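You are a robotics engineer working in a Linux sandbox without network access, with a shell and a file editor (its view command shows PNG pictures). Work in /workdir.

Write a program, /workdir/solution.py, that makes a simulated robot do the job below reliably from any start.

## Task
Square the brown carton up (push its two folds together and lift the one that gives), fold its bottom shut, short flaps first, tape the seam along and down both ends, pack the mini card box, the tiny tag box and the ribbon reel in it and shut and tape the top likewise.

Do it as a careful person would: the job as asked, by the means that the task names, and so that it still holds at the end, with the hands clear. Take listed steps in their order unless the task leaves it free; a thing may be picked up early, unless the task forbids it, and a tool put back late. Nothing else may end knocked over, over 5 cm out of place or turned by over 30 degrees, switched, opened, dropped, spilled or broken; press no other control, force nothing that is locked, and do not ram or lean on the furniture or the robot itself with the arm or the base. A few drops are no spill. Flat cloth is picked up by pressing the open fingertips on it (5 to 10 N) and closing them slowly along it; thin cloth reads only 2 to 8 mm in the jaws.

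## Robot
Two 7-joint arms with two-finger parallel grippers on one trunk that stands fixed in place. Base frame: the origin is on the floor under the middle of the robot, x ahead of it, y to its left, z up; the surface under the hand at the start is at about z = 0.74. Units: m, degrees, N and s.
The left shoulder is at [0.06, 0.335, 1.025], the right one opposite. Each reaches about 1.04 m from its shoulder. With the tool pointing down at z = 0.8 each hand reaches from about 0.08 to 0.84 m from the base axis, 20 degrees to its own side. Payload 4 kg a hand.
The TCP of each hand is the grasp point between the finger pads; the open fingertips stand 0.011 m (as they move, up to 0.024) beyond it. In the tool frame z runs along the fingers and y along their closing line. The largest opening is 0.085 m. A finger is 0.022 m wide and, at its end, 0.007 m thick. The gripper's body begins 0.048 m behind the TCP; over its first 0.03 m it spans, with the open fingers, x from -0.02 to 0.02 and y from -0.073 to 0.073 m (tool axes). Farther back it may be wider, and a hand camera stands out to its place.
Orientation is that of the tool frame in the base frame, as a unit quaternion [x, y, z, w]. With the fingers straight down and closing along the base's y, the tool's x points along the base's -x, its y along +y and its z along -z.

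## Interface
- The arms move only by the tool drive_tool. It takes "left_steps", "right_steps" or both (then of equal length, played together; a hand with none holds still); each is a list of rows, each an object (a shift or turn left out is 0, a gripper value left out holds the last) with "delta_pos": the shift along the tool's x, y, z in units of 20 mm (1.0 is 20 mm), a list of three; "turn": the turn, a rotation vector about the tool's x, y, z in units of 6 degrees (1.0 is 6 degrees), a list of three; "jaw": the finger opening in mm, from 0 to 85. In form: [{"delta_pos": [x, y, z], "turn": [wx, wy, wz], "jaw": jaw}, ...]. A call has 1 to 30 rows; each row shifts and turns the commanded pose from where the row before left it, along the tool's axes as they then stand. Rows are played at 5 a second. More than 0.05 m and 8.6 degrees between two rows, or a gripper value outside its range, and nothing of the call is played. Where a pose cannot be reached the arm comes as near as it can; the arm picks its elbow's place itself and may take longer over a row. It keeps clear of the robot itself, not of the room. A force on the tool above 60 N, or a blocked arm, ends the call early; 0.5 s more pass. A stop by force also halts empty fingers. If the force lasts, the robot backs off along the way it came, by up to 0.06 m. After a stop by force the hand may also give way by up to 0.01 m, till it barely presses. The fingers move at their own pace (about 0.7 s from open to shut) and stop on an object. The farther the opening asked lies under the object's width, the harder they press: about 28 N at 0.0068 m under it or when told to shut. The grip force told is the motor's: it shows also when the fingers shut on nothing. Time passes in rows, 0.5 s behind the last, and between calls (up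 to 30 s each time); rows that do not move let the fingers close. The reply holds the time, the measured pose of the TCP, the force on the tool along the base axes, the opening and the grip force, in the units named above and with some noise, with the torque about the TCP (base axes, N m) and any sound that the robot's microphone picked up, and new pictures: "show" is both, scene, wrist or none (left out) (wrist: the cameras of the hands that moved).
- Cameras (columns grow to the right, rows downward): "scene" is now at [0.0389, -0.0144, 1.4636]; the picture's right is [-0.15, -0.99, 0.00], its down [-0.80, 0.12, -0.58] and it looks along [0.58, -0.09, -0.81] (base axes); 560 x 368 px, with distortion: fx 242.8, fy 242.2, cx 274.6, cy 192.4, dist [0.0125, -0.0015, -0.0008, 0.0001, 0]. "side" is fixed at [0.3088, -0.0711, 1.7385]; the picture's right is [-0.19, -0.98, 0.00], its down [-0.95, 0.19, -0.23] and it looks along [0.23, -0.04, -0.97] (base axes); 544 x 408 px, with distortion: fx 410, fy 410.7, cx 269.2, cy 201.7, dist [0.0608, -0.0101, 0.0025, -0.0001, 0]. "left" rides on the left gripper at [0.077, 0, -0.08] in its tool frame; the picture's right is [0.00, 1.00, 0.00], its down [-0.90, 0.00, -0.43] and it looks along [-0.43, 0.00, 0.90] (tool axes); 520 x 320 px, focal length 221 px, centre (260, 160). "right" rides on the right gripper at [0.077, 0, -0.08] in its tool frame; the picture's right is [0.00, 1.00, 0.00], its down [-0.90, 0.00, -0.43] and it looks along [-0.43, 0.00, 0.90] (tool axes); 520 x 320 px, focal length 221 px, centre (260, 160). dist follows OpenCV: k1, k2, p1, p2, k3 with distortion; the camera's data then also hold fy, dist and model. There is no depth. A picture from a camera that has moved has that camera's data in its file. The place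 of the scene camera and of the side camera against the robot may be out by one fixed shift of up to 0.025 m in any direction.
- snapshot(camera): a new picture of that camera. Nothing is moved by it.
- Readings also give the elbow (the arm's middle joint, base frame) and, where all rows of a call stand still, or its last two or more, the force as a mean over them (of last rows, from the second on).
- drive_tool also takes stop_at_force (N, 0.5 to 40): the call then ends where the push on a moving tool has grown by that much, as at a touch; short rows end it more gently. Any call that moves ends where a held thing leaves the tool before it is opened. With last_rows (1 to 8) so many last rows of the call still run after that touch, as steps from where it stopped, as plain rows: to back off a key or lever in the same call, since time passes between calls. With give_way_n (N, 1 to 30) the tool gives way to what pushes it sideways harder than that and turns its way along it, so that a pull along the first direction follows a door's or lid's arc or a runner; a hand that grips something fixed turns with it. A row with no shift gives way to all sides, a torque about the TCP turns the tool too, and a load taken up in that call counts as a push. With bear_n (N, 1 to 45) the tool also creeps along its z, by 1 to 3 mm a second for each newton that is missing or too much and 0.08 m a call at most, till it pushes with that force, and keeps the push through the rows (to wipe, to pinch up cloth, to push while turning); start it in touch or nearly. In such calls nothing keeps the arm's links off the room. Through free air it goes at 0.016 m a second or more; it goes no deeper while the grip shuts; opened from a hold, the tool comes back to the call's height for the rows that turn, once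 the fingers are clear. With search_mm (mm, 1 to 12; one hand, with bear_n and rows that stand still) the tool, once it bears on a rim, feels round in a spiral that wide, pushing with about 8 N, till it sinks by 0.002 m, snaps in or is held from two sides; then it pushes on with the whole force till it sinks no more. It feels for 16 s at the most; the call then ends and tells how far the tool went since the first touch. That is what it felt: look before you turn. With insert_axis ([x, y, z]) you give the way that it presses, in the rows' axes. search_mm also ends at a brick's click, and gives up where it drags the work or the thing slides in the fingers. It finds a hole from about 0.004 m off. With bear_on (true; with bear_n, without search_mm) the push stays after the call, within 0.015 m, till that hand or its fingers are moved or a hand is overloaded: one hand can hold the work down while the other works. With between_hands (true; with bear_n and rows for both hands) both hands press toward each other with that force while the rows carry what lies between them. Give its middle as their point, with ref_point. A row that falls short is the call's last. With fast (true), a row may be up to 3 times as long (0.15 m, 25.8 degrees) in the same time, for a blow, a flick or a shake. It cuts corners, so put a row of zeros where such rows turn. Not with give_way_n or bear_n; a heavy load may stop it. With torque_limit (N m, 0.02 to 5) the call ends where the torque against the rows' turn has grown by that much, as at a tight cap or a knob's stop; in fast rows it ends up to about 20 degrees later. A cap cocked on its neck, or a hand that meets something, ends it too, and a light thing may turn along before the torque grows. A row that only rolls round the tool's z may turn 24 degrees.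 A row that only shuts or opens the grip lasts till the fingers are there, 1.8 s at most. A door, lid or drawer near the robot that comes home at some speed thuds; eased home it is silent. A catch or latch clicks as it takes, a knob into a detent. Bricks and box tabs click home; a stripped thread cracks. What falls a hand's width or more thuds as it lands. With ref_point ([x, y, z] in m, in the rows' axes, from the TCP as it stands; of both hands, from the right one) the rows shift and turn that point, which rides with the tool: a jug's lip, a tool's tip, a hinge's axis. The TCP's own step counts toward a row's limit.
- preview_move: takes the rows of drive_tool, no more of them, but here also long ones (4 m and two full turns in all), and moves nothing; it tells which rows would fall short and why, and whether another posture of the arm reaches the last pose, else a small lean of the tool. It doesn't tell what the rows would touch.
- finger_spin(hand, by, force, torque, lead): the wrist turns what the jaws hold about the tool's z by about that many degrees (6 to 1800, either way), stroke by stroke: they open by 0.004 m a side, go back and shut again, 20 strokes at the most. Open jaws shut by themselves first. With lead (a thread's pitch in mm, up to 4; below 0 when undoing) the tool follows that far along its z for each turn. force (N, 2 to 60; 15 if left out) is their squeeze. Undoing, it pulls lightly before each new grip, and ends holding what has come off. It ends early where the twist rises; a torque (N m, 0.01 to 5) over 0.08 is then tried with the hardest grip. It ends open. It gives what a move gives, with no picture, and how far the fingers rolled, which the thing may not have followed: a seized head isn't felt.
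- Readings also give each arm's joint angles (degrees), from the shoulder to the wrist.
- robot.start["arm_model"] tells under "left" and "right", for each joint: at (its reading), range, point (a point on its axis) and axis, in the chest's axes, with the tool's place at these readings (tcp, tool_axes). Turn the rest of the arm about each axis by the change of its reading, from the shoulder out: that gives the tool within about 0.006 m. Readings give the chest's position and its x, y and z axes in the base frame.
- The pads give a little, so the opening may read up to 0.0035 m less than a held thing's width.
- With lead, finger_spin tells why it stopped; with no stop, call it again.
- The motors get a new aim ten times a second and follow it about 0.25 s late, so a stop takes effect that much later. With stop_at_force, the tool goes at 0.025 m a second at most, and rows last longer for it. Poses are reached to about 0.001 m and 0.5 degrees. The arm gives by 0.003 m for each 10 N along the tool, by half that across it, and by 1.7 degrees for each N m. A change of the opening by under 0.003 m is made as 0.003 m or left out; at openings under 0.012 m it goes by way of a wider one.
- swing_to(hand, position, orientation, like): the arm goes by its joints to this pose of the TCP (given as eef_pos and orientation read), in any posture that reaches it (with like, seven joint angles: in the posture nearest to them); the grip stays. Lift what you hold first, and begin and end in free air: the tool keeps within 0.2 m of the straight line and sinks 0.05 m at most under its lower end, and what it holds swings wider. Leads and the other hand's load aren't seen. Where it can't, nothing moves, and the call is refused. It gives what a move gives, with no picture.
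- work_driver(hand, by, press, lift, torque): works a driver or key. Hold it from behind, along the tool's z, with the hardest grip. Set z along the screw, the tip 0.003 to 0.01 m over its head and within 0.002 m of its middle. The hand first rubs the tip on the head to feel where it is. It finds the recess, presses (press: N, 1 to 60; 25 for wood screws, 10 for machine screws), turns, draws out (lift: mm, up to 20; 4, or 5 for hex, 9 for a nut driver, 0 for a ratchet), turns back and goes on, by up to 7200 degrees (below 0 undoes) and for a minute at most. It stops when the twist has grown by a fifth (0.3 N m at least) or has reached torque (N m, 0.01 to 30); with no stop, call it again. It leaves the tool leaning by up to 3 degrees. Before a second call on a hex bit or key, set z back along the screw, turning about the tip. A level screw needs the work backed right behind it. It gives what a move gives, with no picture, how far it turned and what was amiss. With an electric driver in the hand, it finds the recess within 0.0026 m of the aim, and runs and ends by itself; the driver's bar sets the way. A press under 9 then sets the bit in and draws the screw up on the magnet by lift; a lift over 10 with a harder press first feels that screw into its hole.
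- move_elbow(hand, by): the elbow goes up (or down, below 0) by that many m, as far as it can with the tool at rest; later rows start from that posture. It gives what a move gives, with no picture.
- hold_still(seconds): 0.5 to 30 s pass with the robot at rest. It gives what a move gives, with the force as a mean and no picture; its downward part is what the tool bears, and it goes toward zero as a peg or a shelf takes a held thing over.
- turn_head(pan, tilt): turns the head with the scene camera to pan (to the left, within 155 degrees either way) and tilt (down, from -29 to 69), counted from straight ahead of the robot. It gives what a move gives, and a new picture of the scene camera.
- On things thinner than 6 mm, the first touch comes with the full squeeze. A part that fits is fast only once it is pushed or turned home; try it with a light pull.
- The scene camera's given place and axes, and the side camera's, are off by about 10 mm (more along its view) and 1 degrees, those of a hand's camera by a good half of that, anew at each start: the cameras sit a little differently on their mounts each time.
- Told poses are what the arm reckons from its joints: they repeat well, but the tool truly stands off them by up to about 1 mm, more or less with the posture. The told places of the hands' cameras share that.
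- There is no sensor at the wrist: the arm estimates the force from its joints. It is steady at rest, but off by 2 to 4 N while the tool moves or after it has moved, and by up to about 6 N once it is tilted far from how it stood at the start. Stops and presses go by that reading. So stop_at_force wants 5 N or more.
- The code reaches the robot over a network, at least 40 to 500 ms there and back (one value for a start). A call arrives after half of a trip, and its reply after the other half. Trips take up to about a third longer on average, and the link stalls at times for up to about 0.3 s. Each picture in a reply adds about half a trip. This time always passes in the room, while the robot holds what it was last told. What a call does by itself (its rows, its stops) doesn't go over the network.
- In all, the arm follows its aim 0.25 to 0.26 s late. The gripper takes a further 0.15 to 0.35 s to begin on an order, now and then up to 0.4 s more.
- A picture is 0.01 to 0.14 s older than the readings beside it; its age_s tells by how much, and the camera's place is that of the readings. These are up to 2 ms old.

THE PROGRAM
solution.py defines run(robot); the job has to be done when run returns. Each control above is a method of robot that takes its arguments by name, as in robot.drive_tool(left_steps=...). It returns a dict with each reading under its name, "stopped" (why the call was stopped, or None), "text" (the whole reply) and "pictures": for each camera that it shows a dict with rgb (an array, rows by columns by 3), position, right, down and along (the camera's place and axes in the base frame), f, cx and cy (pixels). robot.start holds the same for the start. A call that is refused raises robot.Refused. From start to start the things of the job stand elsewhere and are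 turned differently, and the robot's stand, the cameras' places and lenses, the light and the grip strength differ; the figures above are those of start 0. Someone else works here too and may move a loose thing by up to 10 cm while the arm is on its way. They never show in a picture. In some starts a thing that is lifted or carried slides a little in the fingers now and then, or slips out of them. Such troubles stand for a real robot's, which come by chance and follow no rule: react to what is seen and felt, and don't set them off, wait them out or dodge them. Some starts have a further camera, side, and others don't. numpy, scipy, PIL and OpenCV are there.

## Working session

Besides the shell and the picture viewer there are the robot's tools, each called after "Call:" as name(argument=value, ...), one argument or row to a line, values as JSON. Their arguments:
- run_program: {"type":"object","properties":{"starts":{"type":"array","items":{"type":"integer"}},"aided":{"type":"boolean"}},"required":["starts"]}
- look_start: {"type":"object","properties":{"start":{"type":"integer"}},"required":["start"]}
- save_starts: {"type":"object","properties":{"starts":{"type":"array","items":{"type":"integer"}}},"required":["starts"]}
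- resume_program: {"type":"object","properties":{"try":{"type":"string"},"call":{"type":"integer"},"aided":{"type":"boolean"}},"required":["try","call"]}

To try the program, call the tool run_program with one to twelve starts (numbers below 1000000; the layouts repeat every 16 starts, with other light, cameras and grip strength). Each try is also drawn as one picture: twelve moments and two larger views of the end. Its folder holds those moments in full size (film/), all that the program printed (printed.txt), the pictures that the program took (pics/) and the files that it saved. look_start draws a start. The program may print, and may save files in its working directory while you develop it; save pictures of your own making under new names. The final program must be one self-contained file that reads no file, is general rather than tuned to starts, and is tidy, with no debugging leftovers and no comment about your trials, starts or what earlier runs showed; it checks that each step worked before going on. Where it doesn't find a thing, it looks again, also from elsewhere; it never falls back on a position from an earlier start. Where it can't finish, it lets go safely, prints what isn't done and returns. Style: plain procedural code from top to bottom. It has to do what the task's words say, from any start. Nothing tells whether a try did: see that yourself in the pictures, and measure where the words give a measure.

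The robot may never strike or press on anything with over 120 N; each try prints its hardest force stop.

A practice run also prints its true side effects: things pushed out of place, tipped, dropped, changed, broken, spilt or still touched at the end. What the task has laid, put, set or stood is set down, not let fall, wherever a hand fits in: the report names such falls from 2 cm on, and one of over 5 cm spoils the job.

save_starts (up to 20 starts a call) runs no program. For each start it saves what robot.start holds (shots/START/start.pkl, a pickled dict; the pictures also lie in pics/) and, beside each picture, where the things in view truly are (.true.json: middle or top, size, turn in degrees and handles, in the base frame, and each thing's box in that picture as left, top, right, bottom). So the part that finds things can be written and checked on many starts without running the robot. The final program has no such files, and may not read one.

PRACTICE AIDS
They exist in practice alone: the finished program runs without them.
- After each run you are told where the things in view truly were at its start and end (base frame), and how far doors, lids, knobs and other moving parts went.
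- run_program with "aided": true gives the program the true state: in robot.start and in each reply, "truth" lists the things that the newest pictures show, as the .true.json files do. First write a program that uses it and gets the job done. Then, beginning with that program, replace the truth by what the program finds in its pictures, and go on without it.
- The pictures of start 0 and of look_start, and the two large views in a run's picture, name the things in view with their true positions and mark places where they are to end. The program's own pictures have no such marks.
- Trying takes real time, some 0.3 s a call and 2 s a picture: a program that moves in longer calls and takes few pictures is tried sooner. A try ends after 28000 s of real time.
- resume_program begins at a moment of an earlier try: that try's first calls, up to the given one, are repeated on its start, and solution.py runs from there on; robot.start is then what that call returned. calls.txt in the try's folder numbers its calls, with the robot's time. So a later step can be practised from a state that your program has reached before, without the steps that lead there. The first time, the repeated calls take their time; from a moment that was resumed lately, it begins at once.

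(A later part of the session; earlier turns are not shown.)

```bash
cd /workdir && cat p2_stub.py && cat p3_job.py
```

```text
def rim_height(box):
    return TABLE + HEIGHT + (FLAP + 0.0005 if box["stand"] == "inverted" else 0.0025)


def table_room(point):
    l = state['leaflet']; x, y, _ = (point - l['centre']) @ yawed(l['yaw'])
    d = np.array([abs(x) - .21, -.0965 - y])
    return np.linalg.norm(np.maximum(d, 0)) + min(d.max(), 0)


def gun_discs(gun):
    spots = ((-0.14, -0.017, 0.016), (-0.10, -0.017, 0.02), (-0.06, -0.017, 0.02), (0.037, 0.0075, 0.058), (0.10, -0.03, 0.025), (0.14, -0.05, 0.016))
    return [(*(gun["centre"] + yawed(gun["yaw"]) @ vec(x, y, 0))[:2], radius) for x, y, radius in spots]


def item_discs(name, item):
    length, width, _ = ITEMS[name]
    radius = width / 2 * (1 if name == "ribbon reel" else 1.2)
    return [(*(item["centre"] + side * (length - width) / 2 * heading(item["yaw"]))[:2], radius) for side in (-1, 1)]


def box_viewpoint(box):
    height = {"lying": 0.07 * sin(box["angle"]), "inverted": 0.125, "upright": 0.08}[box["stand"]]
    axes = hand_axes(heading(-75), heading(105), 36)
    return at_height(box["centre"], TABLE + height) - 0.27 * axes[:, 2], axes, 85


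# ---------------------------------------------------------------- choosing room on the table

def clearance(centre, yaw, half_length, half_width, discs):
    """The gap between a rectangle and the nearest of the discs (x, y, radius)."""
    local = np.abs((discs[:, :2] - centre[:2]) @ yawed(yaw)[:2, :2]) - (half_length, half_width)
    return (np.linalg.norm(np.maximum(local, 0), axis=1) + np.minimum(local.max(axis=1), 0) - discs[:, 2]).min()


def lack(room, wanted):
    return max(0.0, wanted - room)


def loose_things(but=None):
    return np.array([disc for name, discs in state["discs"].items() if name != but for disc in discs])


def squaring_place(flat):
    """The middle and yaw at which the flat carton is best squared: where it lies, if there is room."""
    discs, middle, yaw = loose_things(), flat["centre"], wrapped(flat["yaw"] + 90) - 90

    def cost(shift, new_yaw):
        centre, along, across = middle + shift, heading(new_yaw), heading(new_yaw + 90)
        crowding = sum(lack(clearance(middle + shift * share, yaw + (new_yaw - yaw) * share ** 2,
                                      0.165, 0.114, discs), 0.002) for share in np.linspace(0.125, 1, 8)) / 4
        crowding += lack(clearance(centre - 0.182 * along, new_yaw, 0.018, 0.033, discs), 0.003)
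        crowding += lack(clearance(centre + 0.19 * along, new_yaw, 0.025, 0.07, discs), 0.005)
        crowding += sum(lack(table_room(centre + x * along + y * across), room)
                        for x, y, room in ((-0.17, 0, 0.02), (0, -0.08, 0), (-0.16, 0.114, 0), (0.16, 0.114, 0.01)))
        for hand, x in (("left", -0.17), ("right", 0.16)):
            span = np.linalg.norm((centre + x * along - shoulder(hand))[:2])
            crowding += lack(span, 0.30) + lack(0.60, span)
        effort = np.linalg.norm(shift) + 0.001 * abs(new_yaw - yaw)
        best_yaw = -93 + 70 * ((centre + WIDTH / 2 * along)[1] + 0.22)
        return crowding + 0.002 * lack(13, abs(new_yaw - best_yaw)) + 0.03 * effort + 0.002 * (effort > 0)

    options = itertools.product([vec(x, y, 0) for x in np.arange(-5, 6) * 0.02 for y in np.arange(-8, 6) * 0.015],
                                (yaw, -82, -92, -102))
    shift, new_yaw = min(options, key=lambda option: cost(*option))
    return middle + shift, new_yaw


def working_place():
    """Where the carton stands for the rest of the job, and the yaw of its seam.

    The right arm can draw the gun over it only along a line that passes just inside its shoulder.
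    """
    discs, places = loose_things(), []
    for span, bearing, skew in itertools.product(np.arange(0.425, 0.48, 0.01), range(16, 38, 2), (2, 4, 6, 8, 10)):
        centre, yaw = at_height(shoulder("right"), 0) + span * heading(bearing), 180 + bearing - skew
        roll, wrist = centre - 0.18 * heading(yaw), centre - 0.15 * heading(yaw) + 0.31 * heading(yaw + 90)
        cost = lack(clearance(centre, 0, 0, 0, discs), 0.125) + lack(table_room(centre), 0.13)
        cost += lack(table_room(roll), -0.005) + lack(table_room(wrist), -0.05)
        cost += 0.1 * abs(span - 0.465) + 0.0001 * abs(bearing - 20) + 0.001 * abs(skew - 4 - 75 * (span - 0.43))
        places.append((cost, centre, yaw))
    return min(places, key=lambda place: place[0])[1:]


# ---------------------------------------------------------------- squaring the carton

def slide_flat(flat, middle, yaw):
    """Slides the flat carton over the table under the fingertips of both hands."""
    start, start_yaw = flat["centre"], wrapped(flat["yaw"] + 90) - 90

    def pose(hand, share, lift):
        along = heading(start_yaw + (yaw - start_yaw) * share ** 2)
        outward, top = (along, 0.0117) if hand == "right" else (-along, 0.0085)
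        point = at_height(start + (middle - start) * share + 0.115 * outward, TABLE + top + lift)
        ahead = at_height(point - shoulder(hand), 0)
        return touching(point, UP, hand_axes(-along, unit(ahead), np.clip(130 * (0.40 - np.linalg.norm(ahead)), 0, 18)))

    for hand in HANDS:
        reach(hand, [pose(hand, 0, 0.06), pose(hand, 0, 0), pose(hand, 1, 0)])
    move_both(pose, [(0, 0.01)], step=0.02)
    move_both(pose, [(0, -0.005)], step=0.004)
    move_both(pose, [(share, -0.005) for share in np.linspace(0.1, 1, 10)], step=0.008, turn=4)
    move_both(pose, [(1, 0.05)], step=0.02)


def square_up(flat):
    """Pushes the two folds together, lifts the right one and bends the walls past square, so that they stay."""
    along, across, opened = heading(flat["yaw"]), heading(flat["yaw"] + 90), flat["angle"]
    left_fold = at_height(flat["centre"], TABLE) - along * (LENGTH + WIDTH * cos(opened)) / 2

    def fingers(hand, x, z, lean):
        outward = 1 if hand == "right" else -1
        axes = about(across, outward * lean) @ yawed(flat["yaw"]) @ DOWN
        edge = left_fold + x * along + z * UP
        return edge - axes[:, 2] * tip_length(50) - outward * 0.011 * axes[:, 0], axes, 50

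    def slide(angle):
        return WIDTH * max(0, cos(opened) - cos(min(angle, 90))) if angle > 16 else 0

    def stop(angle, lean, back=0.0, lift=0.0):
        x = 0.0015 + slide(angle) - 0.003 * sin(angle) * (angle > 16) * (1 if angle < 60 else 0.7)
        return fingers("left", x - back, 0.0012 + 0.022 * sin(lean) + lift, lean)

    def arc(angle, press, lift=0.0):
        radius = WIDTH - press
        return fingers("right", slide(angle) + LENGTH + radius * cos(angle), CARD + radius * sin(angle) + lift, 8)

    first = max(opened, 2)
    reach("left", [stop(0, 6, 0.011, 0.06), stop(0, 6), stop(90, 22)])
    reach("right", [arc(first, -0.015, 0.06), arc(first, 0), arc(90, 0), arc(133, 0)])
    if go({"left": [stop(0, 6, 0.011, 0.01)], "right": [arc(first, -0.015, 0.01)]}, step=0.008, feel=10):
        raise Trouble("something lies beside a fold")
    go({"left": [stop(0, 6, 0.007), stop(0, 6)], "right": [arc(first, -0.010), arc(first, 0.004)]}, step=0.004)
    for angle, press in ((4, 0.008), (8, 0.012), (12, 0.015), (16, 0.015)):
        if angle > opened:
            move("right", arc(angle, press), step=0.005)
    for angle, lean, press in ((22, 6, 0.011), (30, 6, 0.010), (45, 6, 0.008), (60, 10, 0.007), (70, 16, 0.006),
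                               (80, 20, 0.006), (90, 22, 0.006)):
        if angle > opened:
            go({"left": [stop(angle, lean)], "right": [arc(angle, press)]}, step=0.008, turn=5)
    move("left", stop(90, 22, 0.03), stop(90, 20, 0.06, 0.1), stop(90, 20, 0.18, 0.22))
    for angle, press in ((100, 0.004), (110, 0.002), (120, -0.001), (133, -0.002)):
        move("right", arc(angle, press), step=0.008)
    wait(90)
    move("right", arc(120, -0.001), arc(110, 0.002), arc(100, 0.003), arc(88, 0.002), step=0.008)
    move("right", arc(88, -0.02), step=0.004)
    move("right", arc(88, -0.02, 0.08))
    return {"stand": "lying", "centre": at_height(left_fold + along * (slide(90) + LENGTH / 2), 0),
            "yaw": flat["yaw"], "angle": 87}


# ---------------------------------------------------------------- moving the squared carton

def carry(start, end, half, rolls):
    """Squeezes the carton between the shut fingertips of both hands, rolls it about that line and sets it down.

    start and end are the point midway between the fingertips and the yaw of the line from left to right.
    """
    def pose(hand, point, yaw, roll, tilt, out):
        inward = heading(yaw) * (1 if hand == "left" else -1)
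        level = about(heading(yaw), roll) @ np.column_stack([UP, np.cross(inward, UP), inward])
        edge = (0.011 * abs(cos(roll)) + 0.007 * abs(sin(roll))) * UP
        tilting = about(np.cross(UP, inward), tilt)
        return point - inward * (half + out) + edge - tilting @ (edge + 0.024 * inward), tilting @ level, 0

    (source, yaw), (target, new_yaw), (roll, new_roll) = start, end, rolls
    tilt, squeeze = 40, -0.005
    above = (source + 0.13 * UP, yaw, roll, tilt, 0.05)
    if roll == new_roll:
        aloft = [(source + 0.02 * UP, yaw, roll, tilt), (target + 0.02 * UP, new_yaw, roll, tilt)]
    else:
        free, free_yaw = vec(0.47, -0.17, TABLE + 0.19), yaw + wrapped(-88 - yaw)
        aloft = [(at_height(source, free[2]), yaw, roll, tilt), (free, free_yaw, roll, tilt), (free, free_yaw, roll, 0),
                 (free, free_yaw, (roll + new_roll) / 2, 0), (free, free_yaw, new_roll, 0),
                 (free, free_yaw, new_roll, tilt), (at_height(target, free[2]), new_yaw, new_roll, tilt)]
    aloft = [(*station, squeeze) for station in aloft]
    down = (target - 0.002 * UP, new_yaw, new_roll, tilt)
    away = (target + 0.15 * UP, new_yaw, new_roll, tilt, 0.05)
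    for hand in HANDS:
        reach(hand, [pose(hand, *station) for station in [above, (source, yaw, roll, tilt, 0), *aloft, (*down, 0), away]])
    move_both(pose, [(source, yaw, roll, tilt, 0.025)], step=0.025)
    move_both(pose, [(source, yaw, roll, tilt, squeeze)], step=0.004)
    move_both(pose, aloft + [(target + 0.008 * UP, new_yaw, new_roll, tilt, squeeze)], step=0.012, turn=5.5)
    move_both(pose, [(*down, squeeze), (*down, 0.012)], step=0.003)
    move_both(pose, [(*down, 0.04), away])


def stand_up(box):
    """Stands the lying tube on its top flaps, where it has room to be turned."""
    spot, _ = state["place"] = working_place()
    carry((at_height(box["centre"], TABLE + 0.071), box["yaw"]),
          (at_height(spot, TABLE + FLAP + HEIGHT / 2), -85), LENGTH / 2 + CARD, (90, 0))
    return {"stand": "inverted", "centre": spot, "yaw": 95, "angle": box["angle"], "flaps": (0, 0, 0, 0)}


def turn_lengthwise(box):
    """Turns the standing tube by a long flap till its seam runs toward the robot."""
    spot, travel = state["place"]
    yaw = box["yaw"]

    def pose(share, z, opening):
        now = yaw + (travel - yaw) * min(1, share)
        centre = box["centre"] + (spot - box["centre"]) * max(0, share - 1)
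        flap = centre + (WIDTH + CARD) / 2 * heading(now + 90)
        return at_height(flap, rim_height(box) + FLAP + z), yawed(now) @ DOWN, opening

    reach("right", [pose(0, 0.05, 44), pose(0, 0, 44), pose(1, 0, 44), pose(2, 0, 44)])
    move("right", pose(0, -0.005, 44), step=0.015)
    set_jaws("right", 0)
    move("right", *[pose(share, -0.004, 0) for share in (0.17, 0.33, 0.5, 0.67, 0.83, 1, 2)], step=0.01, turn=5)
    set_jaws("right", 44)
    move("right", pose(2, 0.06, 44))
    return {**box, "centre": spot, "yaw": travel}


def turn_over(box):
    """Turns the carton onto its taped bottom."""
    spot, travel = state["place"]
    carry((at_height(box["centre"], TABLE + 0.084), box["yaw"] + 90), (at_height(spot, TABLE + 0.079), travel + 90),
          WIDTH / 2 + CARD, (90, -90))
    return {"stand": "upright", "centre": spot, "yaw": travel, "angle": 180 - box["angle"], "flaps": (0, 0, 0, 0)}


def out_of_place(box):
    spot, travel = state["place"]
    return np.linalg.norm(box["centre"] - spot) > 0.02 or abs(wrapped(box["yaw"] - travel, 180)) > 6


def put_in_place(box):
    spot, travel = state["place"]
    grip = rim_height(box) - 0.025
    carry((at_height(box["centre"], grip), box["yaw"] + 90), (at_height(spot, grip), travel + 90),
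          WIDTH / 2 + CARD, (90, 90))
    return {**box, "centre": spot, "yaw": travel}


# ---------------------------------------------------------------- folding the flaps

def box_frame(box):
    """The middle of the upper rim, the way along the seam toward the robot, and the way to the robot's right."""
    return at_height(box["centre"], rim_height(box)), heading(box["yaw"]), heading(box["yaw"] + 90)


def on_flap(hinge, outward, angle, distance, axes, off=0.0):
    """The shut fingertips on the outer face of a flap that is folded in by an angle."""
    normal = outward * cos(angle) + UP * sin(angle)
    point = hinge + distance * (UP * cos(angle) - outward * sin(angle))
    return touching(point + normal * (CARD + off), normal, axes)


def fold_short_flaps(box, deepest, seconds):
    """Bends both short flaps past flat and holds them there till they keep the fold."""
    rim, along, across = box_frame(box)

    def pose(hand, angle, off=0.0, lift=0.0):
        outward, axes = -along, hand_axes(-along)
        if hand == "left":
            aside = about(along, np.interp(angle, (50, 130), (14, 0)))
            outward, axes = along, aside @ hand_axes(-along, along, np.interp(angle, (110, 150), (24, 19)))
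        return on_flap(rim + outward * LENGTH / 2 + (lift - 0.0045) * UP, outward, angle, 0.05, axes, off)

    first = min(box["flaps"][:2])
    for hand in ("right", "left"):
        reach(hand, [pose(hand, first, 0.02, 0.06), pose(hand, first), pose(hand, deepest)])
    move_both(pose, [(first, 0.02)], step=0.02)
    move_both(pose, [(angle,) for angle in np.linspace(first, deepest, 11)], step=0.008)
    wait(seconds)
    move_both(pose, [(angle,) for angle in np.linspace(deepest, 80, 5)] + [(60, 0, 0.07)], step=0.012)
    return {**box, "flaps": (88, 88, *box["flaps"][2:])}


def fold_long_flaps(box):
    """Folds both long flaps flat and holds them, so that they spring back only part of the way."""
    rim, _, across = box_frame(box)

    def pose(hand, angle, off=0.0, lift=0.0):
        outward = across if hand == "right" else -across
        hinge = rim + outward * WIDTH / 2 + lift * UP
        return on_flap(hinge, outward, angle, 0.045, hand_axes(outward, outward, 25), off)

    first = min(box["flaps"][2:])
    for hand in HANDS:
        reach(hand, [pose(hand, first, 0.03, 0.06), pose(hand, first), pose(hand, 90)])
    move_both(pose, [(first, 0.02)], step=0.02)
    move_both(pose, [(angle,) for angle in np.linspace(first, 90, 8)] + [(90, -0.004)], step=0.007)
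    wait(30)
    move_both(pose, [(75,), (60,), (45,), (30, 0.03, 0.03), (0, 0.08, 0.08)], step=0.015)
    return {**box, "flaps": (*box["flaps"][:2], 52, 52)}


def spread_long_flaps(box):
    """Bends both long flaps outward, to make room for the hand."""
    rim, _, across = box_frame(box)

    def pose(hand, angle, inside=0.0, lift=0.0):
        outward = across if hand == "right" else -across
        normal = outward * cos(angle) + UP * sin(angle)
        point = rim + outward * WIDTH / 2 + 0.05 * (UP * cos(angle) - outward * sin(angle)) + lift * UP
        return touching(point - normal * inside, -normal, hand_axes(outward, outward, 15))

    for hand in HANDS:
        reach(hand, [pose(hand, 0, -0.02, 0.08), pose(hand, 0, 0.02), pose(hand, -50)])
    move_both(pose, [(0, 0.022, 0.04), (0, 0.022)], step=0.02)
    move_both(pose, [(0,), (-17,), (-34,), (-50,)], step=0.008)
    wait(2)
    move_both(pose, [(-20,), (0, 0.005, 0.01), (0, 0, 0.07), (0, -0.10, 0.12)], step=0.015)
    return {**box, "flaps": (0, 0, -25, -25)}


# ---------------------------------------------------------------- taping

def gun_axes(travel, tilt):
    """The gun upright on the line of travel: nose down at tilt 0, and ahead of the handle above 0."""
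    along = heading(travel)
    nose, roll_side = along * sin(tilt) - UP * cos(tilt), -along * cos(tilt) - UP * sin(tilt)
    return np.column_stack([nose, roll_side, np.cross(nose, roll_side)])


def gun_grasp(gun):
    axes = yawed(gun["yaw"])
    return at_height(gun["centre"], TABLE + 0.032) + axes @ GUN_GRIP, axes @ yawed(180) @ DOWN


def gun_rest(lift=0.0):
    """Where the gun hangs between table and carton; lift raises the fingers above level."""
    return vec(0.42, -0.42, 1.12), gun_axes(175, 0) @ pitched(lift) @ yawed(180) @ DOWN


def holds_gun():
    return 17 < gap("right") < 30


def take_gun():
    """Takes the gun by its handle and lets its own weight set it square in the fingers."""
    gun = find_gun()
    grasp = gun_grasp(gun)
    state.setdefault("gun home", grasp)
    reach("right", [(*shifted(grasp, 0.07 * UP), 50), grasp, shifted(grasp, 0.25 * UP), gun_rest(-70), gun_rest(60)])
    if move("right", grasp, step=0.008, feel=10):
        raise Trouble("the fingers met something over the gun's handle")
    set_jaws("right", 0)
    wait(0.5)
    if not holds_gun():
        set_jaws("right", 50)
        raise Trouble("the fingers missed the gun's handle")
    move("right", shifted(grasp, 0.12 * UP), step=0.01)
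    move("right", shifted(grasp, 0.25 * UP), gun_rest(-70), gun_rest(), step=0.03, turn=6)
    for lift in (50, 58, 66):
        move("right", gun_rest(lift), turn=6)
        move("right", gun_rest(), turn=6)
        if not holds_gun():
            raise Trouble("the gun slipped out of the fingers")
        if gun_in_hand()["droop"] < 10:
            break


def put_gun_back():
    grasp = state["gun home"]
    move("right", gun_rest(), gun_rest(-70), shifted(grasp, 0.25 * UP), step=0.03, turn=6)
    move("right", shifted(grasp, 0.14 * UP), step=0.03)
    move("right", grasp, step=0.008)
    set_jaws("right", 50)
    move("right", shifted(grasp, 0.12 * UP))


def lay_tape(box):
    """Rolls the tape up the far end, along the seam and down the near end, and cuts it there.

    x runs along the seam from its middle toward the robot, z up from the rim; both tell the roller's axle.
    """
    def gun_pose(x, z, tilt):
        rim, along, _ = box_frame(box)
        axes = gun_axes(box["yaw"], tilt)
        return rim + x * along + (z + 0.0025) * UP + axes @ held["tcp"], axes @ held["tool"]

    def press(x, z, tilt, inward, depth, force, stiffness):
        """Presses the roller from free air on a face, and returns the depth that gives the force."""
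        rim, along, _ = box_frame(box)
        settle("right")
        unloaded = wrench("right")
        for attempt in range(3):
            move("right", gun_pose(x + depth * inward[0], z + depth * inward[1], tilt), step=0.004)
            felt = push_at("right", rim + x * along + z * UP, -inward[0] * along - inward[1] * UP, unloaded)
            print('>> press', inward, depth, felt)
            if abs(felt - force) < 0.15 * force or attempt == 2:
                return depth
            depth += np.clip(0.7 * (force - felt) / stiffness, -0.003, 0.004)

    def hold(z):
        rim, along, _ = box_frame(box)
        return touching(rim + 0.078 * along + (CARD + z) * UP, UP, hand_axes(-along, along, 22), 48)

    def pin(z, aside):
        rim, along, across = box_frame(box)
        return touching(rim - 0.062 * along - aside * across + (CARD + z) * UP, UP, hand_axes(-along, -across, 45))

    wall = LENGTH / 2 + CARD
    off_wall = wall + ROLLER_RADIUS
    beside = shifted(hold(0.06), -0.15 * heading(box["yaw"] + 90))
    if not HELD:
        reach("left", [hold(0.09), hold(0), beside, pin(0.05, 0.1), pin(0, 0)])
        move("left", hold(0.05), step=0.008)
    move("left", hold(-0.011), step=0.008)
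    box = find_box({**box, "flaps": (90, 90, 90, 90)}, stay=True)
    held = gun_in_hand()

    move("right", gun_pose(-0.13, 0.07, 0), gun_pose(-0.122, -0.062, 10), step=0.025)
    far = press(-off_wall, -0.062, 10, (1, 0), 0.013, 5.5, 420) - off_wall
    move("right", gun_pose(far, -0.008, 10), gun_pose(far, 0.015, 10), gun_pose(0.006 - wall, 0.016, 0),
         step=0.004, turn=3)
    top = ROLLER_RADIUS - press(0.006 - wall, ROLLER_RADIUS, 0, (0, -1), 0.004, 10, 2700)
    move("right", gun_pose(0.01, top, 0), step=0.008)

    move("left", hold(0.03), beside, pin(0.05, 0.1), pin(0.015, 0.053), step=0.03, turn=6)
    move("left", pin(-0.012, 0.053), step=0.006)
    look_at_far_end(box)
    move("right", gun_pose(0.01, top, 0), gun_pose(wall - 0.002, top, 0), step=0.008)
    move("left", pin(0.01, 0.053), pin(0.01, 0), pin(-0.014, 0), step=0.008)

    move("right", gun_pose(wall + 0.004, 0.012, 0), gun_pose(wall + 0.012, 0.014, -20), gun_pose(wall + 0.016, 0.012, -58),
         step=0.008, turn=5)
    held = gun_in_hand()
    move("right", gun_pose(off_wall + 0.007, -0.004, -58), step=0.006)
    near = off_wall - press(off_wall, -0.004, -58, (-1, 0), 0.010, 7.5, 700)
    move("right", gun_pose(near, -0.064, -58), step=0.004)
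    for tilt in (-48, -40, -33):
        blade = gun_axes(box["yaw"], tilt) @ (GUN_ROLLER - GUN_BLADE) @ heading(box["yaw"])
        move("right", gun_pose(near + 0.002 + max(0, blade - ROLLER_RADIUS), -0.064, tilt), step=0.006, turn=3)
        if "snap" in state["readings"]["text"]:
            break
    move("right", gun_pose(0.145, -0.06, max(tilt, -40)), step=0.006)
    move("right", gun_pose(0.15, 0.05, -25), gun_rest(), step=0.025, turn=6)
    move("left", pin(0.03, 0), pin(0.10, 0.10))
    return box


# ---------------------------------------------------------------- packing

def grasp_for(name, item):
    """The best grasp of a thing across its width, or None where the arm can't take it as it lies."""
    _, width, height = ITEMS[name]

    def grasp(azimuth):
        axes = hand_axes(heading(azimuth), -heading(azimuth), GRASP_LEAN)
        return at_height(item["centre"], TABLE + grasp_height(name)) - 0.004 * heading(azimuth), axes, 1000 * width + 24

    def worth(azimuth):
        pose = grasp(azimuth)
        room = clearance(pose[0], azimuth + 90, pose[2] / 2000 + 0.008, 0.012, loose_things(but=name))
        way = [raised("left", pose), shifted(pose, 0.06 * UP), pose]
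        margin = max((follow("left", posture, way)[0] for posture in postures("left", way[0])), default=-1)
        return min(margin, 15) - 100 * (margin < 2) - 2000 * lack(room, 0.005)

    turns = range(0, 360, 45) if name == "ribbon reel" else (0, 180)
    best, azimuth = max((worth(item["yaw"] + turn), item["yaw"] + turn) for turn in turns)
    return grasp(azimuth) if best > -50 else None


def grasp_height(name):
    return max(ITEMS[name][2] - 0.002, 0.027)


def draw_nearer(name, item):
    """Draws a thing that lies too far off over the table, under the fingertips."""
    inward = unit(at_height(vec(0.3, 0.2, 0) - item["centre"], 0))

    def pose(drawn, lift):
        top = at_height(item["centre"], TABLE + ITEMS[name][2] + lift) + drawn * inward
        return touching(top, UP, hand_axes(-inward, inward, 36))

    reach("left", [pose(0, 0.04), pose(0, 0), pose(0.11, 0)])
    move("left", pose(0, 0.008), pose(0, -0.004), pose(0.11, -0.004), pose(0.11, 0.04), step=0.008)
    return {**item, "centre": item["centre"] + 0.11 * inward}


def pick_up(name):
    """Takes a thing from the table; it is looked at once more from just above, in case it has been moved."""
    item = find_item(name)
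    for _ in range(5):
        grasp = grasp_for(name, item)
        if grasp is None:
            draw_nearer(name, item)
            item = find_item(name)
            continue
        reach("left", [shifted(grasp, 0.05 * UP), grasp])
        planned, item = item, find_item(name, stay=True)
        if (np.linalg.norm(item["centre"] - planned["centre"]) < 0.005
                and (name == "ribbon reel" or abs(wrapped(item["yaw"] - planned["yaw"], 180)) < 5)):
            break
    else:
        raise Trouble(f"the {name} can't be taken where it lies")
    if move("left", shifted(grasp, item["centre"] - planned["centre"]), step=0.008, feel=10):
        move("left", shifted(grasp, 0.06 * UP))
        raise Trouble(f"the fingers met something over the {name}")
    set_jaws("left", 1000 * ITEMS[name][1] - 5)
    wait(0.5)
    move("left", shifted(aimed("left"), 0.05 * UP), step=0.015)
    check_held(name)


def check_held(name):
    if abs(gap("left") - 1000 * ITEMS[name][1] + 1.5) > 3:
        raise Trouble(f"the {name} isn't in the fingers")


def pack(name, box, end):
    """Picks a thing up and sets it down in the carton: at its near end (1), its far end (-1) or the middle (0)."""
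    width = ITEMS[name][1]

    def inside(z, x=1.0):
        rim, along, across = box_frame(box)
        tilt = 25 * abs(end)
        axes = about(across, -end * 25) @ hand_axes(across, -across, GRASP_LEAN)
        floor = TABLE + 2 * CARD + grasp_height(name) * cos(tilt) + width / 2 * sin(tilt)
        return at_height(rim + end * x * (0.0705 - width / 2) * along + 0.005 * across, floor + z), axes

    pick_up(name)
    reach("left", [inside(0.22, 0.7), inside(0)])
    check_held(name)
    box = find_box(box, stay=True)
    move("left", inside(0.15, 0.7))
    move("left", inside(0.06, 0.7), inside(0.03), inside(0.002), step=0.008, feel=8)
    low = aimed("left")
    if low[0][2] > inside(0.036)[0][2]:
        move("left", inside(0.2, 0.7), step=0.02)
        raise Trouble(f"the {name} met something on its way into the carton")
    set_jaws("left", 1000 * width + (14 if end else 8))
    wait(0.5)
    move("left", shifted(low, -0.035 * low[1][:, 2]), step=0.008)
    move("left", inside(0.08, 0.6), inside(0.2, 0.6), step=0.02)
    return box


# ---------------------------------------------------------------- the job

def shut_and_tape(box, deepest, seconds):
    if out_of_place(box):
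        box = find_box(put_in_place(box))
    box = find_box(fold_short_flaps(box, deepest, seconds))
    box = find_box(fold_long_flaps(box))
    take_gun()
    box = lay_tape(find_box(box))
    put_gun_back()
    look_at_tape(box)
    return find_box(box)


def run(robot):
    state.update(robot=robot, readings=dict(robot.start))
    load_arms(robot.start)
    state["aim"] = {hand: measured(hand) for hand in HANDS}
    flat = survey()
    middle, yaw = squaring_place(flat)
    if np.linalg.norm(middle - flat["centre"]) > 0.005 or abs(wrapped(yaw - flat["yaw"])) > 3:
        slide_flat(flat, middle, yaw)
        flat = find_box({**flat, "centre": middle, "yaw": yaw})
    box = find_box(square_up(flat))
    box = find_box(stand_up(box))
    box = find_box(turn_lengthwise(box))
    box = shut_and_tape(box, 150, 15)
    box = find_box(turn_over(box))
    box = find_box(spread_long_flaps(box))
    for name, end in zip(ITEMS, (-1, 1, 0)):
        box = find_box(pack(name, box, end))
    shut_and_tape(box, 133, 150)
    for hand in HANDS:
        park(hand)
```

```bash
cd /workdir && cat devlog.py devtruth.py devarm.py devstage.py st.py probe.py dry.py mk.sh lg.sh dv.py k10.py
```

```text
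# ================= dev: logging
import sys, pickle, time, traceback
np.set_printoptions(precision=4, suppress=True, linewidth=200)
_log = open('log.txt', 'w'); TRUTH = {}; DUMP = []
def print(*a):
    _log.write(' '.join(str(x) for x in a) + '\n'); _log.flush()
def _where():
    f = sys._getframe(2); names = []
    while f:
        if f.f_code.co_name in globals() and f.f_code.co_name not in ('go', 'move', 'move_both', 'run', '_run', 'shut_and_tape', 'note', 'attempt'): names.append('%s:%d' % (f.f_code.co_name, f.f_lineno))
        f = f.f_back
    return '.'.join(n.split(':')[0] for n in names[:0:-1]) + '.' + (names[0] if names else '')
_note = note
def note(reply):
    for t in reply.get('truth') or []: TRUTH[t['name']] = t
    state['calls'] = state.get('calls', 0) + 1
    return _note(reply)
_go = go
def go(ways, **kw):
    try: return _go(ways, **kw)
    finally:
        r = state['readings']
        for h, w in ways.items():
            p, R = measured(h)
            print(' #%d t%.0f' % (state['calls'], r['time']), _where(), h[0], p.round(3), 'e', ((p - w[-1][0]) * 1000).round().astype(int), '%.1f' % angle_between(R, w[-1][1]), 'F', reading(h, 'force').round().astype(int), 'T', reading(h, 'ft_torque').round(1), 'g%.1f' % gap(h), 'q', reading(h, 'joint angles').round().astype(int))
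        if r['stopped']: print('>> STOPPED', r['stopped'])
        for l in r['text'].split('\n'):
            if 'short' in l or 'sound' in l or 'heard' in l: print('>> TEXT', l[:300])
_swing = swing
def swing(hand, pose, posture):
    _swing(hand, pose, posture); print(' #%d swing' % state['calls'], _where(), hand, posture.round(), reading(hand, 'joint angles').round())
def dump(tag, pics, **extra):
    DUMP.append({'tag': tag, 'call': state['calls'], 'pics': {c: {**{k: v for k, v in p.items() if k != 'rgb'}, 'png': cv2.imencode('.png', np.asarray(p['rgb']))[1].tobytes()} for c, p in pics.items()},
        'truth': dict(TRUTH), 'hands': {h: (*measured(h), gap(h)) for h in HANDS}, **extra})
    if len(DUMP) % 8 == 0: pickle.dump(DUMP, open('dump.pkl', 'wb'))
def true_box(box):
    c = dict(TRUTH['brown carton']); i = TRUTH['brown carton inside']
    if box.get('stand', 'lying') == 'lying' and abs(i['top'][2] - .811) < .002:
        c.update(yaw=i['yaw'], centre=vec(*i['top']) + .04 * heading(i['yaw'] + 90) - .069 * UP)
    X = heading(c['yaw']); Y = np.cross(UP, X)
    d = vec(*TRUTH['brown carton inside']['top']) - c['centre']
    roll = wrapped(np.degrees(np.arctan2(d @ UP, d @ Y) - np.arctan2(0.069, -0.04)))
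    for t in state['readings'].get('truth') or []:
        if t['name'][13:] in ('left wall', 'right wall'): state['th'] = t['now']
        if t['name'][13:] == 'back wall': state['th'] = 180 - t['now']
    th = state.get('th', 2)
    centre = c['centre'] + yawed(c['yaw']) @ about((1, 0, 0), roll) @ vec(0.0675 * cos(th), 0, 0.00175 + 0.0675 * sin(th))
    stand = 'lying' if abs(roll) < 45 else 'inverted' if -135 < roll < 0 else 'upright' if 0 < roll < 135 else 'back'
    yaw = c['yaw'] if stand == 'lying' else box['yaw'] + wrapped(c['yaw'] - box['yaw'], 180)
    return {**box, 'stand': stand, 'centre': at_height(centre, 0), 'yaw': yaw, 'angle': 180 - th if stand == 'upright' else th, 'z': centre[2], 'roll': roll}
def true_flaps():
    return ' '.join('%s=%.0f' % (''.join(w[0] for w in n.split()[2:4]), t['now']) for n, t in sorted(TRUTH.items()) if 'flap' in n and abs(t['now']) > 1.5)
def true_thing(n):
    t = TRUTH[n]; return {'centre': at_height(t['centre'], 0), 'yaw': t['yaw']}
def true_held():
    from scipy.optimize import least_squares
    g = TRUTH['red tape gun']; p, R = measured('right')
    c = vec(*g['centre']); hd = vec(*g['handles'][0]); R0 = R @ (yawed(180) @ DOWN).T
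    def res(x):
        G = R0 @ Rotation.from_rotvec(x).as_matrix()
        return np.r_[(G @ vec(-0.0928, -0.017, 0) - (hd - c)) / 0.0005, (np.degrees(np.arccos(G[2, 2])) - g['tilt']) / 0.4, x[0] / 0.03, x[2] / 0.03,
            wrapped(np.degrees(np.arctan2(G[1, 0], G[0, 0])) - g['yaw']) / 0.4 * np.hypot(G[0, 0], G[1, 0])]
    s = least_squares(res, np.zeros(3)); G = R0 @ Rotation.from_rotvec(s.x).as_matrix()
    return {'droop': np.degrees(s.x[1]), 'tcp': G.T @ (p - c) - GUN_ROLLER, 'tool': G.T @ R, 'rot': np.degrees(s.x), 'roller': c + G @ GUN_ROLLER}
def things_line():
    return ' | '.join('%s %s y%.0f t%.0f' % (n.split()[1], TRUTH[n]['centre'], TRUTH[n]['yaw'], TRUTH[n].get('tilt', 0)) for n in (*ITEMS, 'red tape gun') if n in TRUTH)
_run = run
def run(robot):
    for t in robot.start.get('truth') or []: TRUTH[t['name']] = t
    t0 = time.time()
    try: _run(robot)
    except Exception: print('>> ERROR', traceback.format_exc())
    print('>> END real %.0f s' % (time.time() - t0), things_line(), true_flaps()); pickle.dump(DUMP, open('dump.pkl', 'wb'))
def dev_discs():
    state['discs'] = {n: item_discs(n, true_thing(n)) for n in ITEMS if n in TRUTH}
    if 'red tape gun' in TRUTH: state['discs']['gun'] = gun_discs(true_thing('red tape gun'))


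# ================= dev: truth instead of vision
def shoot(*cams):
    return {c: note(state['robot'].snapshot(camera=c))['pictures'][c] for c in cams}
def survey():
    for h in HANDS: park(h)
    note(state['robot'].turn_head(pan=-12, tilt=54))
    dump('survey', shoot('scene'))
    flat = true_box({'yaw': -90}); print('>> flat', flat, things_line())
    for h in HANDS:
        for a in (-120, 0, 120):
            reach(h, [viewpoint(h, at_height(flat['centre'], TABLE), .29, a)]); dump('calib', shoot(h))
        park(h)
    state['leaflet'] = true_thing('carton leaflet') if 'carton leaflet' in TRUTH else {'centre': vec(.88, -.15, 0), 'yaw': -90}
    return find_box(flat)
def find_box(box, stay=False):
    if not stay:
        if not holds_gun(): park('right')
        reach('left', [box_viewpoint(box)])
    pics = shoot('scene', 'left'); t = true_box(box); dump('box', pics, expect=box, true=t, stay=stay, where=_where())
    dev_discs()
    print('>> #%d t%.0f box' % (state['calls'], state['readings']['time']), t['stand'], t['centre'][:2].round(3), 'z%.3f y%.0f a%.1f' % (t['z'], t['yaw'], t['angle']), 'd', ((t['centre'] - box['centre'])[:2] * 1000).round(), '%.0f' % (t['yaw'] - box['yaw']), true_flaps())
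    if t['stand'] != box['stand']: raise Trouble('stand')
    return t
def find_gun():
    g = true_thing('red tape gun'); reach('right', [viewpoint('right', at_height(g['centre'], TABLE + .03), .2)]); dump('gun', shoot('right'))
    print('>> gun', TRUTH['red tape gun']['centre'], TRUTH['red tape gun']['yaw']); return true_thing('red tape gun')
def find_item(n, stay=False):
    i = true_thing(n)
    if not stay: reach('left', [viewpoint('left', at_height(i['centre'], TABLE + .03), .15)])
    dump('item', shoot('left'), name=n)
    print('>> item', things_line()); return true_thing(n)
def gun_in_hand():
    pics = shoot('right'); h = true_held(); dump('held', pics, true=h)
    print('>> #%d held' % state['calls'], (h['tcp'] + GUN_ROLLER).round(4), 'rot', h['rot'].round(1), 'roller', h['roller'].round(3)); return h
def look_at_tape(box): pass
HELD = False
def look_at_far_end(box): dump('far', shoot('left'), true=true_box(box))

ARM0 = {'arm_model': {'left': {'at': [2.69, 26.9, -25.93, 77.91, 11.68, 77.81, 151.36], 'range': [[-175.0, 175.0], [-126.0, 126.0], [-175.0, 175.0], [2.0, 145.0], [-175.0, 175.0], [-117.0, 117.0], [-175.0, 175.0]], 'point': [[0.06, 0.33, -0.1284], [0.0603, 0.3354, 0.0], [0.1556, 0.3373, 0.1876], [0.248, 0.3272, 0.3765], [0.424, 0.224, 0.3338], [0.5148, 0.1742, 0.3114], [0.5148, 0.174, 0.144]], 'axis': [[0.0, 0.0, -1.0], [0.0469, 0.9989, 0.0], [0.4519, -0.0212, 0.8918], [0.4317, 0.88, -0.1978], [0.858, -0.4684, -0.211], [0.4792, 0.8777, 0.0001], [0.0002, 0.0, -1.0]], 'slides': [False, False, False, False, False, False, False], 'tcp': [0.5148, 0.174, 0.0019], 'tool_axes': [[-1.0, -0.0001, -0.0002], [-0.0001, 1.0, 0.0], [0.0002, 0.0, -1.0]]}, 'right': {'at': [-26.63, 42.41, -61.88, 78.33, 37.09, 80.62, 145.52], 'range': [[-175.0, 175.0], [-126.0, 126.0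], [-175.0, 175.0], [2.0, 145.0], [-175.0, 175.0], [-117.0, 117.0], [-175.0, 175.0]], 'point': [[0.06, -0.33, -0.1284], [0.0576, -0.3348, 0.0], [0.1816, -0.4041, 0.1553], [0.306, -0.4632, 0.3145], [0.4733, -0.3423, 0.2845], [0.5594, -0.283, 0.2673], [0.5595, -0.2829, 0.0999]], 'axis': [[0.0, 0.0, 1.0], [0.4483, 0.8939, 0.0], [-0.6029, 0.3023, -0.7383], [-0.3707, 0.7133, 0.5948], [-0.8138, -0.5581, 0.162], [-0.5656, 0.8247, -0.0004], [-0.001, -0.0002, 1.0]], 'slides': [False, False, False, False, False, False, False], 'tcp': [0.5596, -0.2828, -0.0422], 'tool_axes': [[-1.0, 0.0006, -0.001], [0.0006, 1.0, 0.0002], [0.001, 0.0002, -1.0]]}}, 'chest position': [0.0001, -0.0001, 1.0247]}

def _run(robot):
    state.update(robot=robot, readings=dict(robot.start), calls=CALL0)
    load_arms(robot.start if 'arm_model' in robot.start else ARM0)
    state["aim"] = {hand: measured(hand) for hand in HANDS}
    shoot('scene', 'right', 'left')
    state['leaflet'] = true_thing('carton leaflet') if 'carton leaflet' in TRUTH else {'centre': vec(.88, -.15, 0), 'yaw': -90}
    dev_discs()
    stage()
CALL0 = 150
def stage():
    global HELD
    state['aim']['left'] = shifted(measured('left'), -.005 * UP)
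    state['gun home'] = gun_grasp({'centre': vec(.54, -.52, 0), 'yaw': 5}); state['place'] = (vec(.497, -.179, 0), 194)
    box = {'stand': 'inverted', 'centre': vec(.497, -.179, 0), 'yaw': 194, 'angle': 88, 'flaps': (90,) * 4}
    HELD = True
    box = lay_tape(box); HELD = False
    put_gun_back()
    box = find_box(box)
    box = find_box(turn_over(box))
    box = find_box(spread_long_flaps(box))
    for name, end in zip(ITEMS, (-1, 1, 0)):
        box = find_box(pack(name, box, end))
    shut_and_tape(box, 133, 150)
    for hand in HANDS:
        park(hand)

def _run(robot):
    state.update(robot=robot, readings=dict(robot.start), calls=0); load_arms(robot.start)
    state["aim"] = {hand: measured(hand) for hand in HANDS}
    dump('start', robot.start['pictures'])
    survey()
    for n in ITEMS: find_item(n)
    set_jaws('left', 0); wait(.5); park('left')
    take_gun()
    print('>> GRIP', reading('left', 'gripper_force'), reading('right', 'gripper_force'), gap('right'))
    put_gun_back(); dump('end', shoot('scene', 'right'))
# dry run of solution.py against a kinematic mock with the start's pictures and truth: catches plain errors
import sys, os, pickle, json, numpy as np
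src=open('mock.py').read(); pre=src[:src.index('def thing(n)')].replace("exec(open('p1_move.py').read()); exec(open('p2_stub.py').read()); exec(open('p3_job.py').read());","os.chdir('tmp'); exec(open('../solution.py').read()); os.chdir('..');")
exec(pre); INFO=[]; sys.argv=sys.argv[:1]
st=pickle.load(open('shots/0/start.pkl','rb')); st['truth']=list(layout(0).values())
Robot.snapshot=lambda s,camera:{'pictures':st['pictures'],'truth':st['truth'],'text':'','stopped':None}
Robot.turn_head=lambda s,**k:{**s.reply(),'pictures':st['pictures']}
os.chdir('tmp'); run(Robot(st)); os.system('tail -5 log.txt | cut -c1-200')
#!/bin/bash
# usage: mk.sh file...  -> concatenates into solution.py
cat "$@" > /workdir/solution.py
#!/bin/bash
# lg.sh N regex [run]: tail of a run's log, shortened
d=${3:+/workdir/runs/$3/}; d=${d:-$(ls -d /workdir/runs/*/ | tail -1)}
grep -E "${2:->>|Trouble|Error}" ${d}log.txt | tail -${1:-20} | sed -E 's/stage\.//; s/\.reach:[0-9]*/>/; s/ q \[.*//; s/  +/ /g; s/\[ /[/g; s/>> TEXT //' | cut -c1-170
import sys, pickle, cv2, numpy as np
def load(run):
    D = pickle.load(open(f'runs/{run}/dump.pkl', 'rb'))
    for d in D:
        for p in d['pics'].values(): p['rgb'] = cv2.imdecode(np.frombuffer(p['png'], np.uint8), 1)
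    return D
def sheet(imgs, cols, out, scale=1):
    imgs = [cv2.resize(i, None, fx=scale, fy=scale, interpolation=cv2.INTER_CUBIC if scale > 1 else cv2.INTER_AREA) for i in imgs]
    h = max(i.shape[0] for i in imgs); w = max(i.shape[1] for i in imgs)
    M = np.zeros((h * -(-len(imgs) // cols), w * cols, 3), np.uint8)
    for k, i in enumerate(imgs): M[k // cols * h:k // cols * h + i.shape[0], k % cols * w:k % cols * w + i.shape[1]] = i
    cv2.imwrite(out, M[..., ::-1])
if __name__ == '__main__':
    D = load(sys.argv[1])
    if len(sys.argv) == 2: print(' '.join('%d:%s#%d%s' % (i, d['tag'], d['call'], ''.join(c[0] for c in d['pics'])) for i, d in enumerate(D)))
    else:
        imgs = []
        for a in sys.argv[4:]:
            a, _, crop = a.partition('@'); c = {'s': 'scene', 'l': 'left', 'r': 'right'}[a[-1]]; i = D[int(a[:-1])]['pics'][c]['rgb'].copy()
            if crop: l, t, r, b = map(int, crop.split(',')); i = i[t:b, l:r].copy()
            cv2.putText(i, a, (3, 12), 0, .4, (255, 255, 0)); imgs.append(i)
        sheet(imgs, int(sys.argv[2]), 'tmp/v.png', float(sys.argv[3]))
import sys, pickle, numpy as np
from multiprocessing import Pool
exec(open('p1_move.py').read()); exec(open('p2_stub.py').read()); exec(open('p3_job.py').read()); exec(open('clr.py').read())
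load_arms(pickle.load(open('shots/0/start.pkl','rb')))
def tape_way(span,skew,bearing,tau,stand,pf,pn,tab=.055):
    centre=at_height(shoulder('right'),0)+span*heading(bearing); yaw=180+bearing-skew
    box={'centre':centre,'yaw':yaw,'stand':stand}; rim,along,_=box_frame(box)
    tcp=vec(-.04-.02*sin(tau),-.017,-.017+.02*cos(tau))-GUN_ROLLER; tool=pitched(-tau)@yawed(180)@DOWN
    H=[]
    def P(x,z,t):
        a=gun_axes(yaw,t); r=rim+x*along+(z+.0025)*UP; H.append(r+a@(vec(-.1535,-.017,-.012)-GUN_ROLLER)); return r+a@tcp,a@tool
    way=[P(-.08,.06,-15),P(-.122,.02,pf),P(-.122,-tab,pf),P(-.098,-tab,pf),P(-.098,.016,pf),P(-.09,.008,min(pf,0)),P(.01,.008,0),P(.097,.008,0),P(.11,.014,-20),P(.118,.012,pn),P(.118,-.004,pn),P(.118,-tab,pn),P(.104,-tab,-33),P(.13,-tab,-40),P(.13,.05,-25)]
    S=shoulder('right'); hd=min(np.linalg.norm(h-vec(S[0],S[1],min(h[2],S[2]))) for h in H)
    return way,hd
def ev(a):
    span,skew,tau,pf,pn=a; out=[]
    for stand in ('inverted','upright'):
        way,hd=tape_way(span,skew,20,tau,stand,pf,pn); best=(-1,0)
        for el in (-45,-75,-15):
            q=inverse('right',way[0],vec(-20,45,el,90,-60,80,-50),0)
            ELBOW['right']=el; q=inverse('right',way[0],vec(-20,45,el,90,-60,80,-50),24)
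            if q is not None: best=max(best,(follow('right',q,way)[0],el))
        out.append((best,hd))
    return min(o[0][0] for o in out),min(o[1] for o in out),out[0][0][1]
if __name__=='__main__':
  with Pool(4) as pool:
    for tau,pf,pn in [(float(x) for x in a.split(',')) for a in sys.argv[1:]]:
        skews=(-16,-12,-8,-4,0,4,8); print('tau',tau,'pf',pf,'pn',pn,' skews',skews)
        for span in (.40,.42,.44,.46,.48,.50):
            print(' %.2f'%span,' '.join('%3d/%3d(%d)'%(m,hd*1000,e) if m>=0 else '     -      ' for m,hd,e in pool.map(ev,[(span,s,tau,pf,pn) for s in skews])))
```

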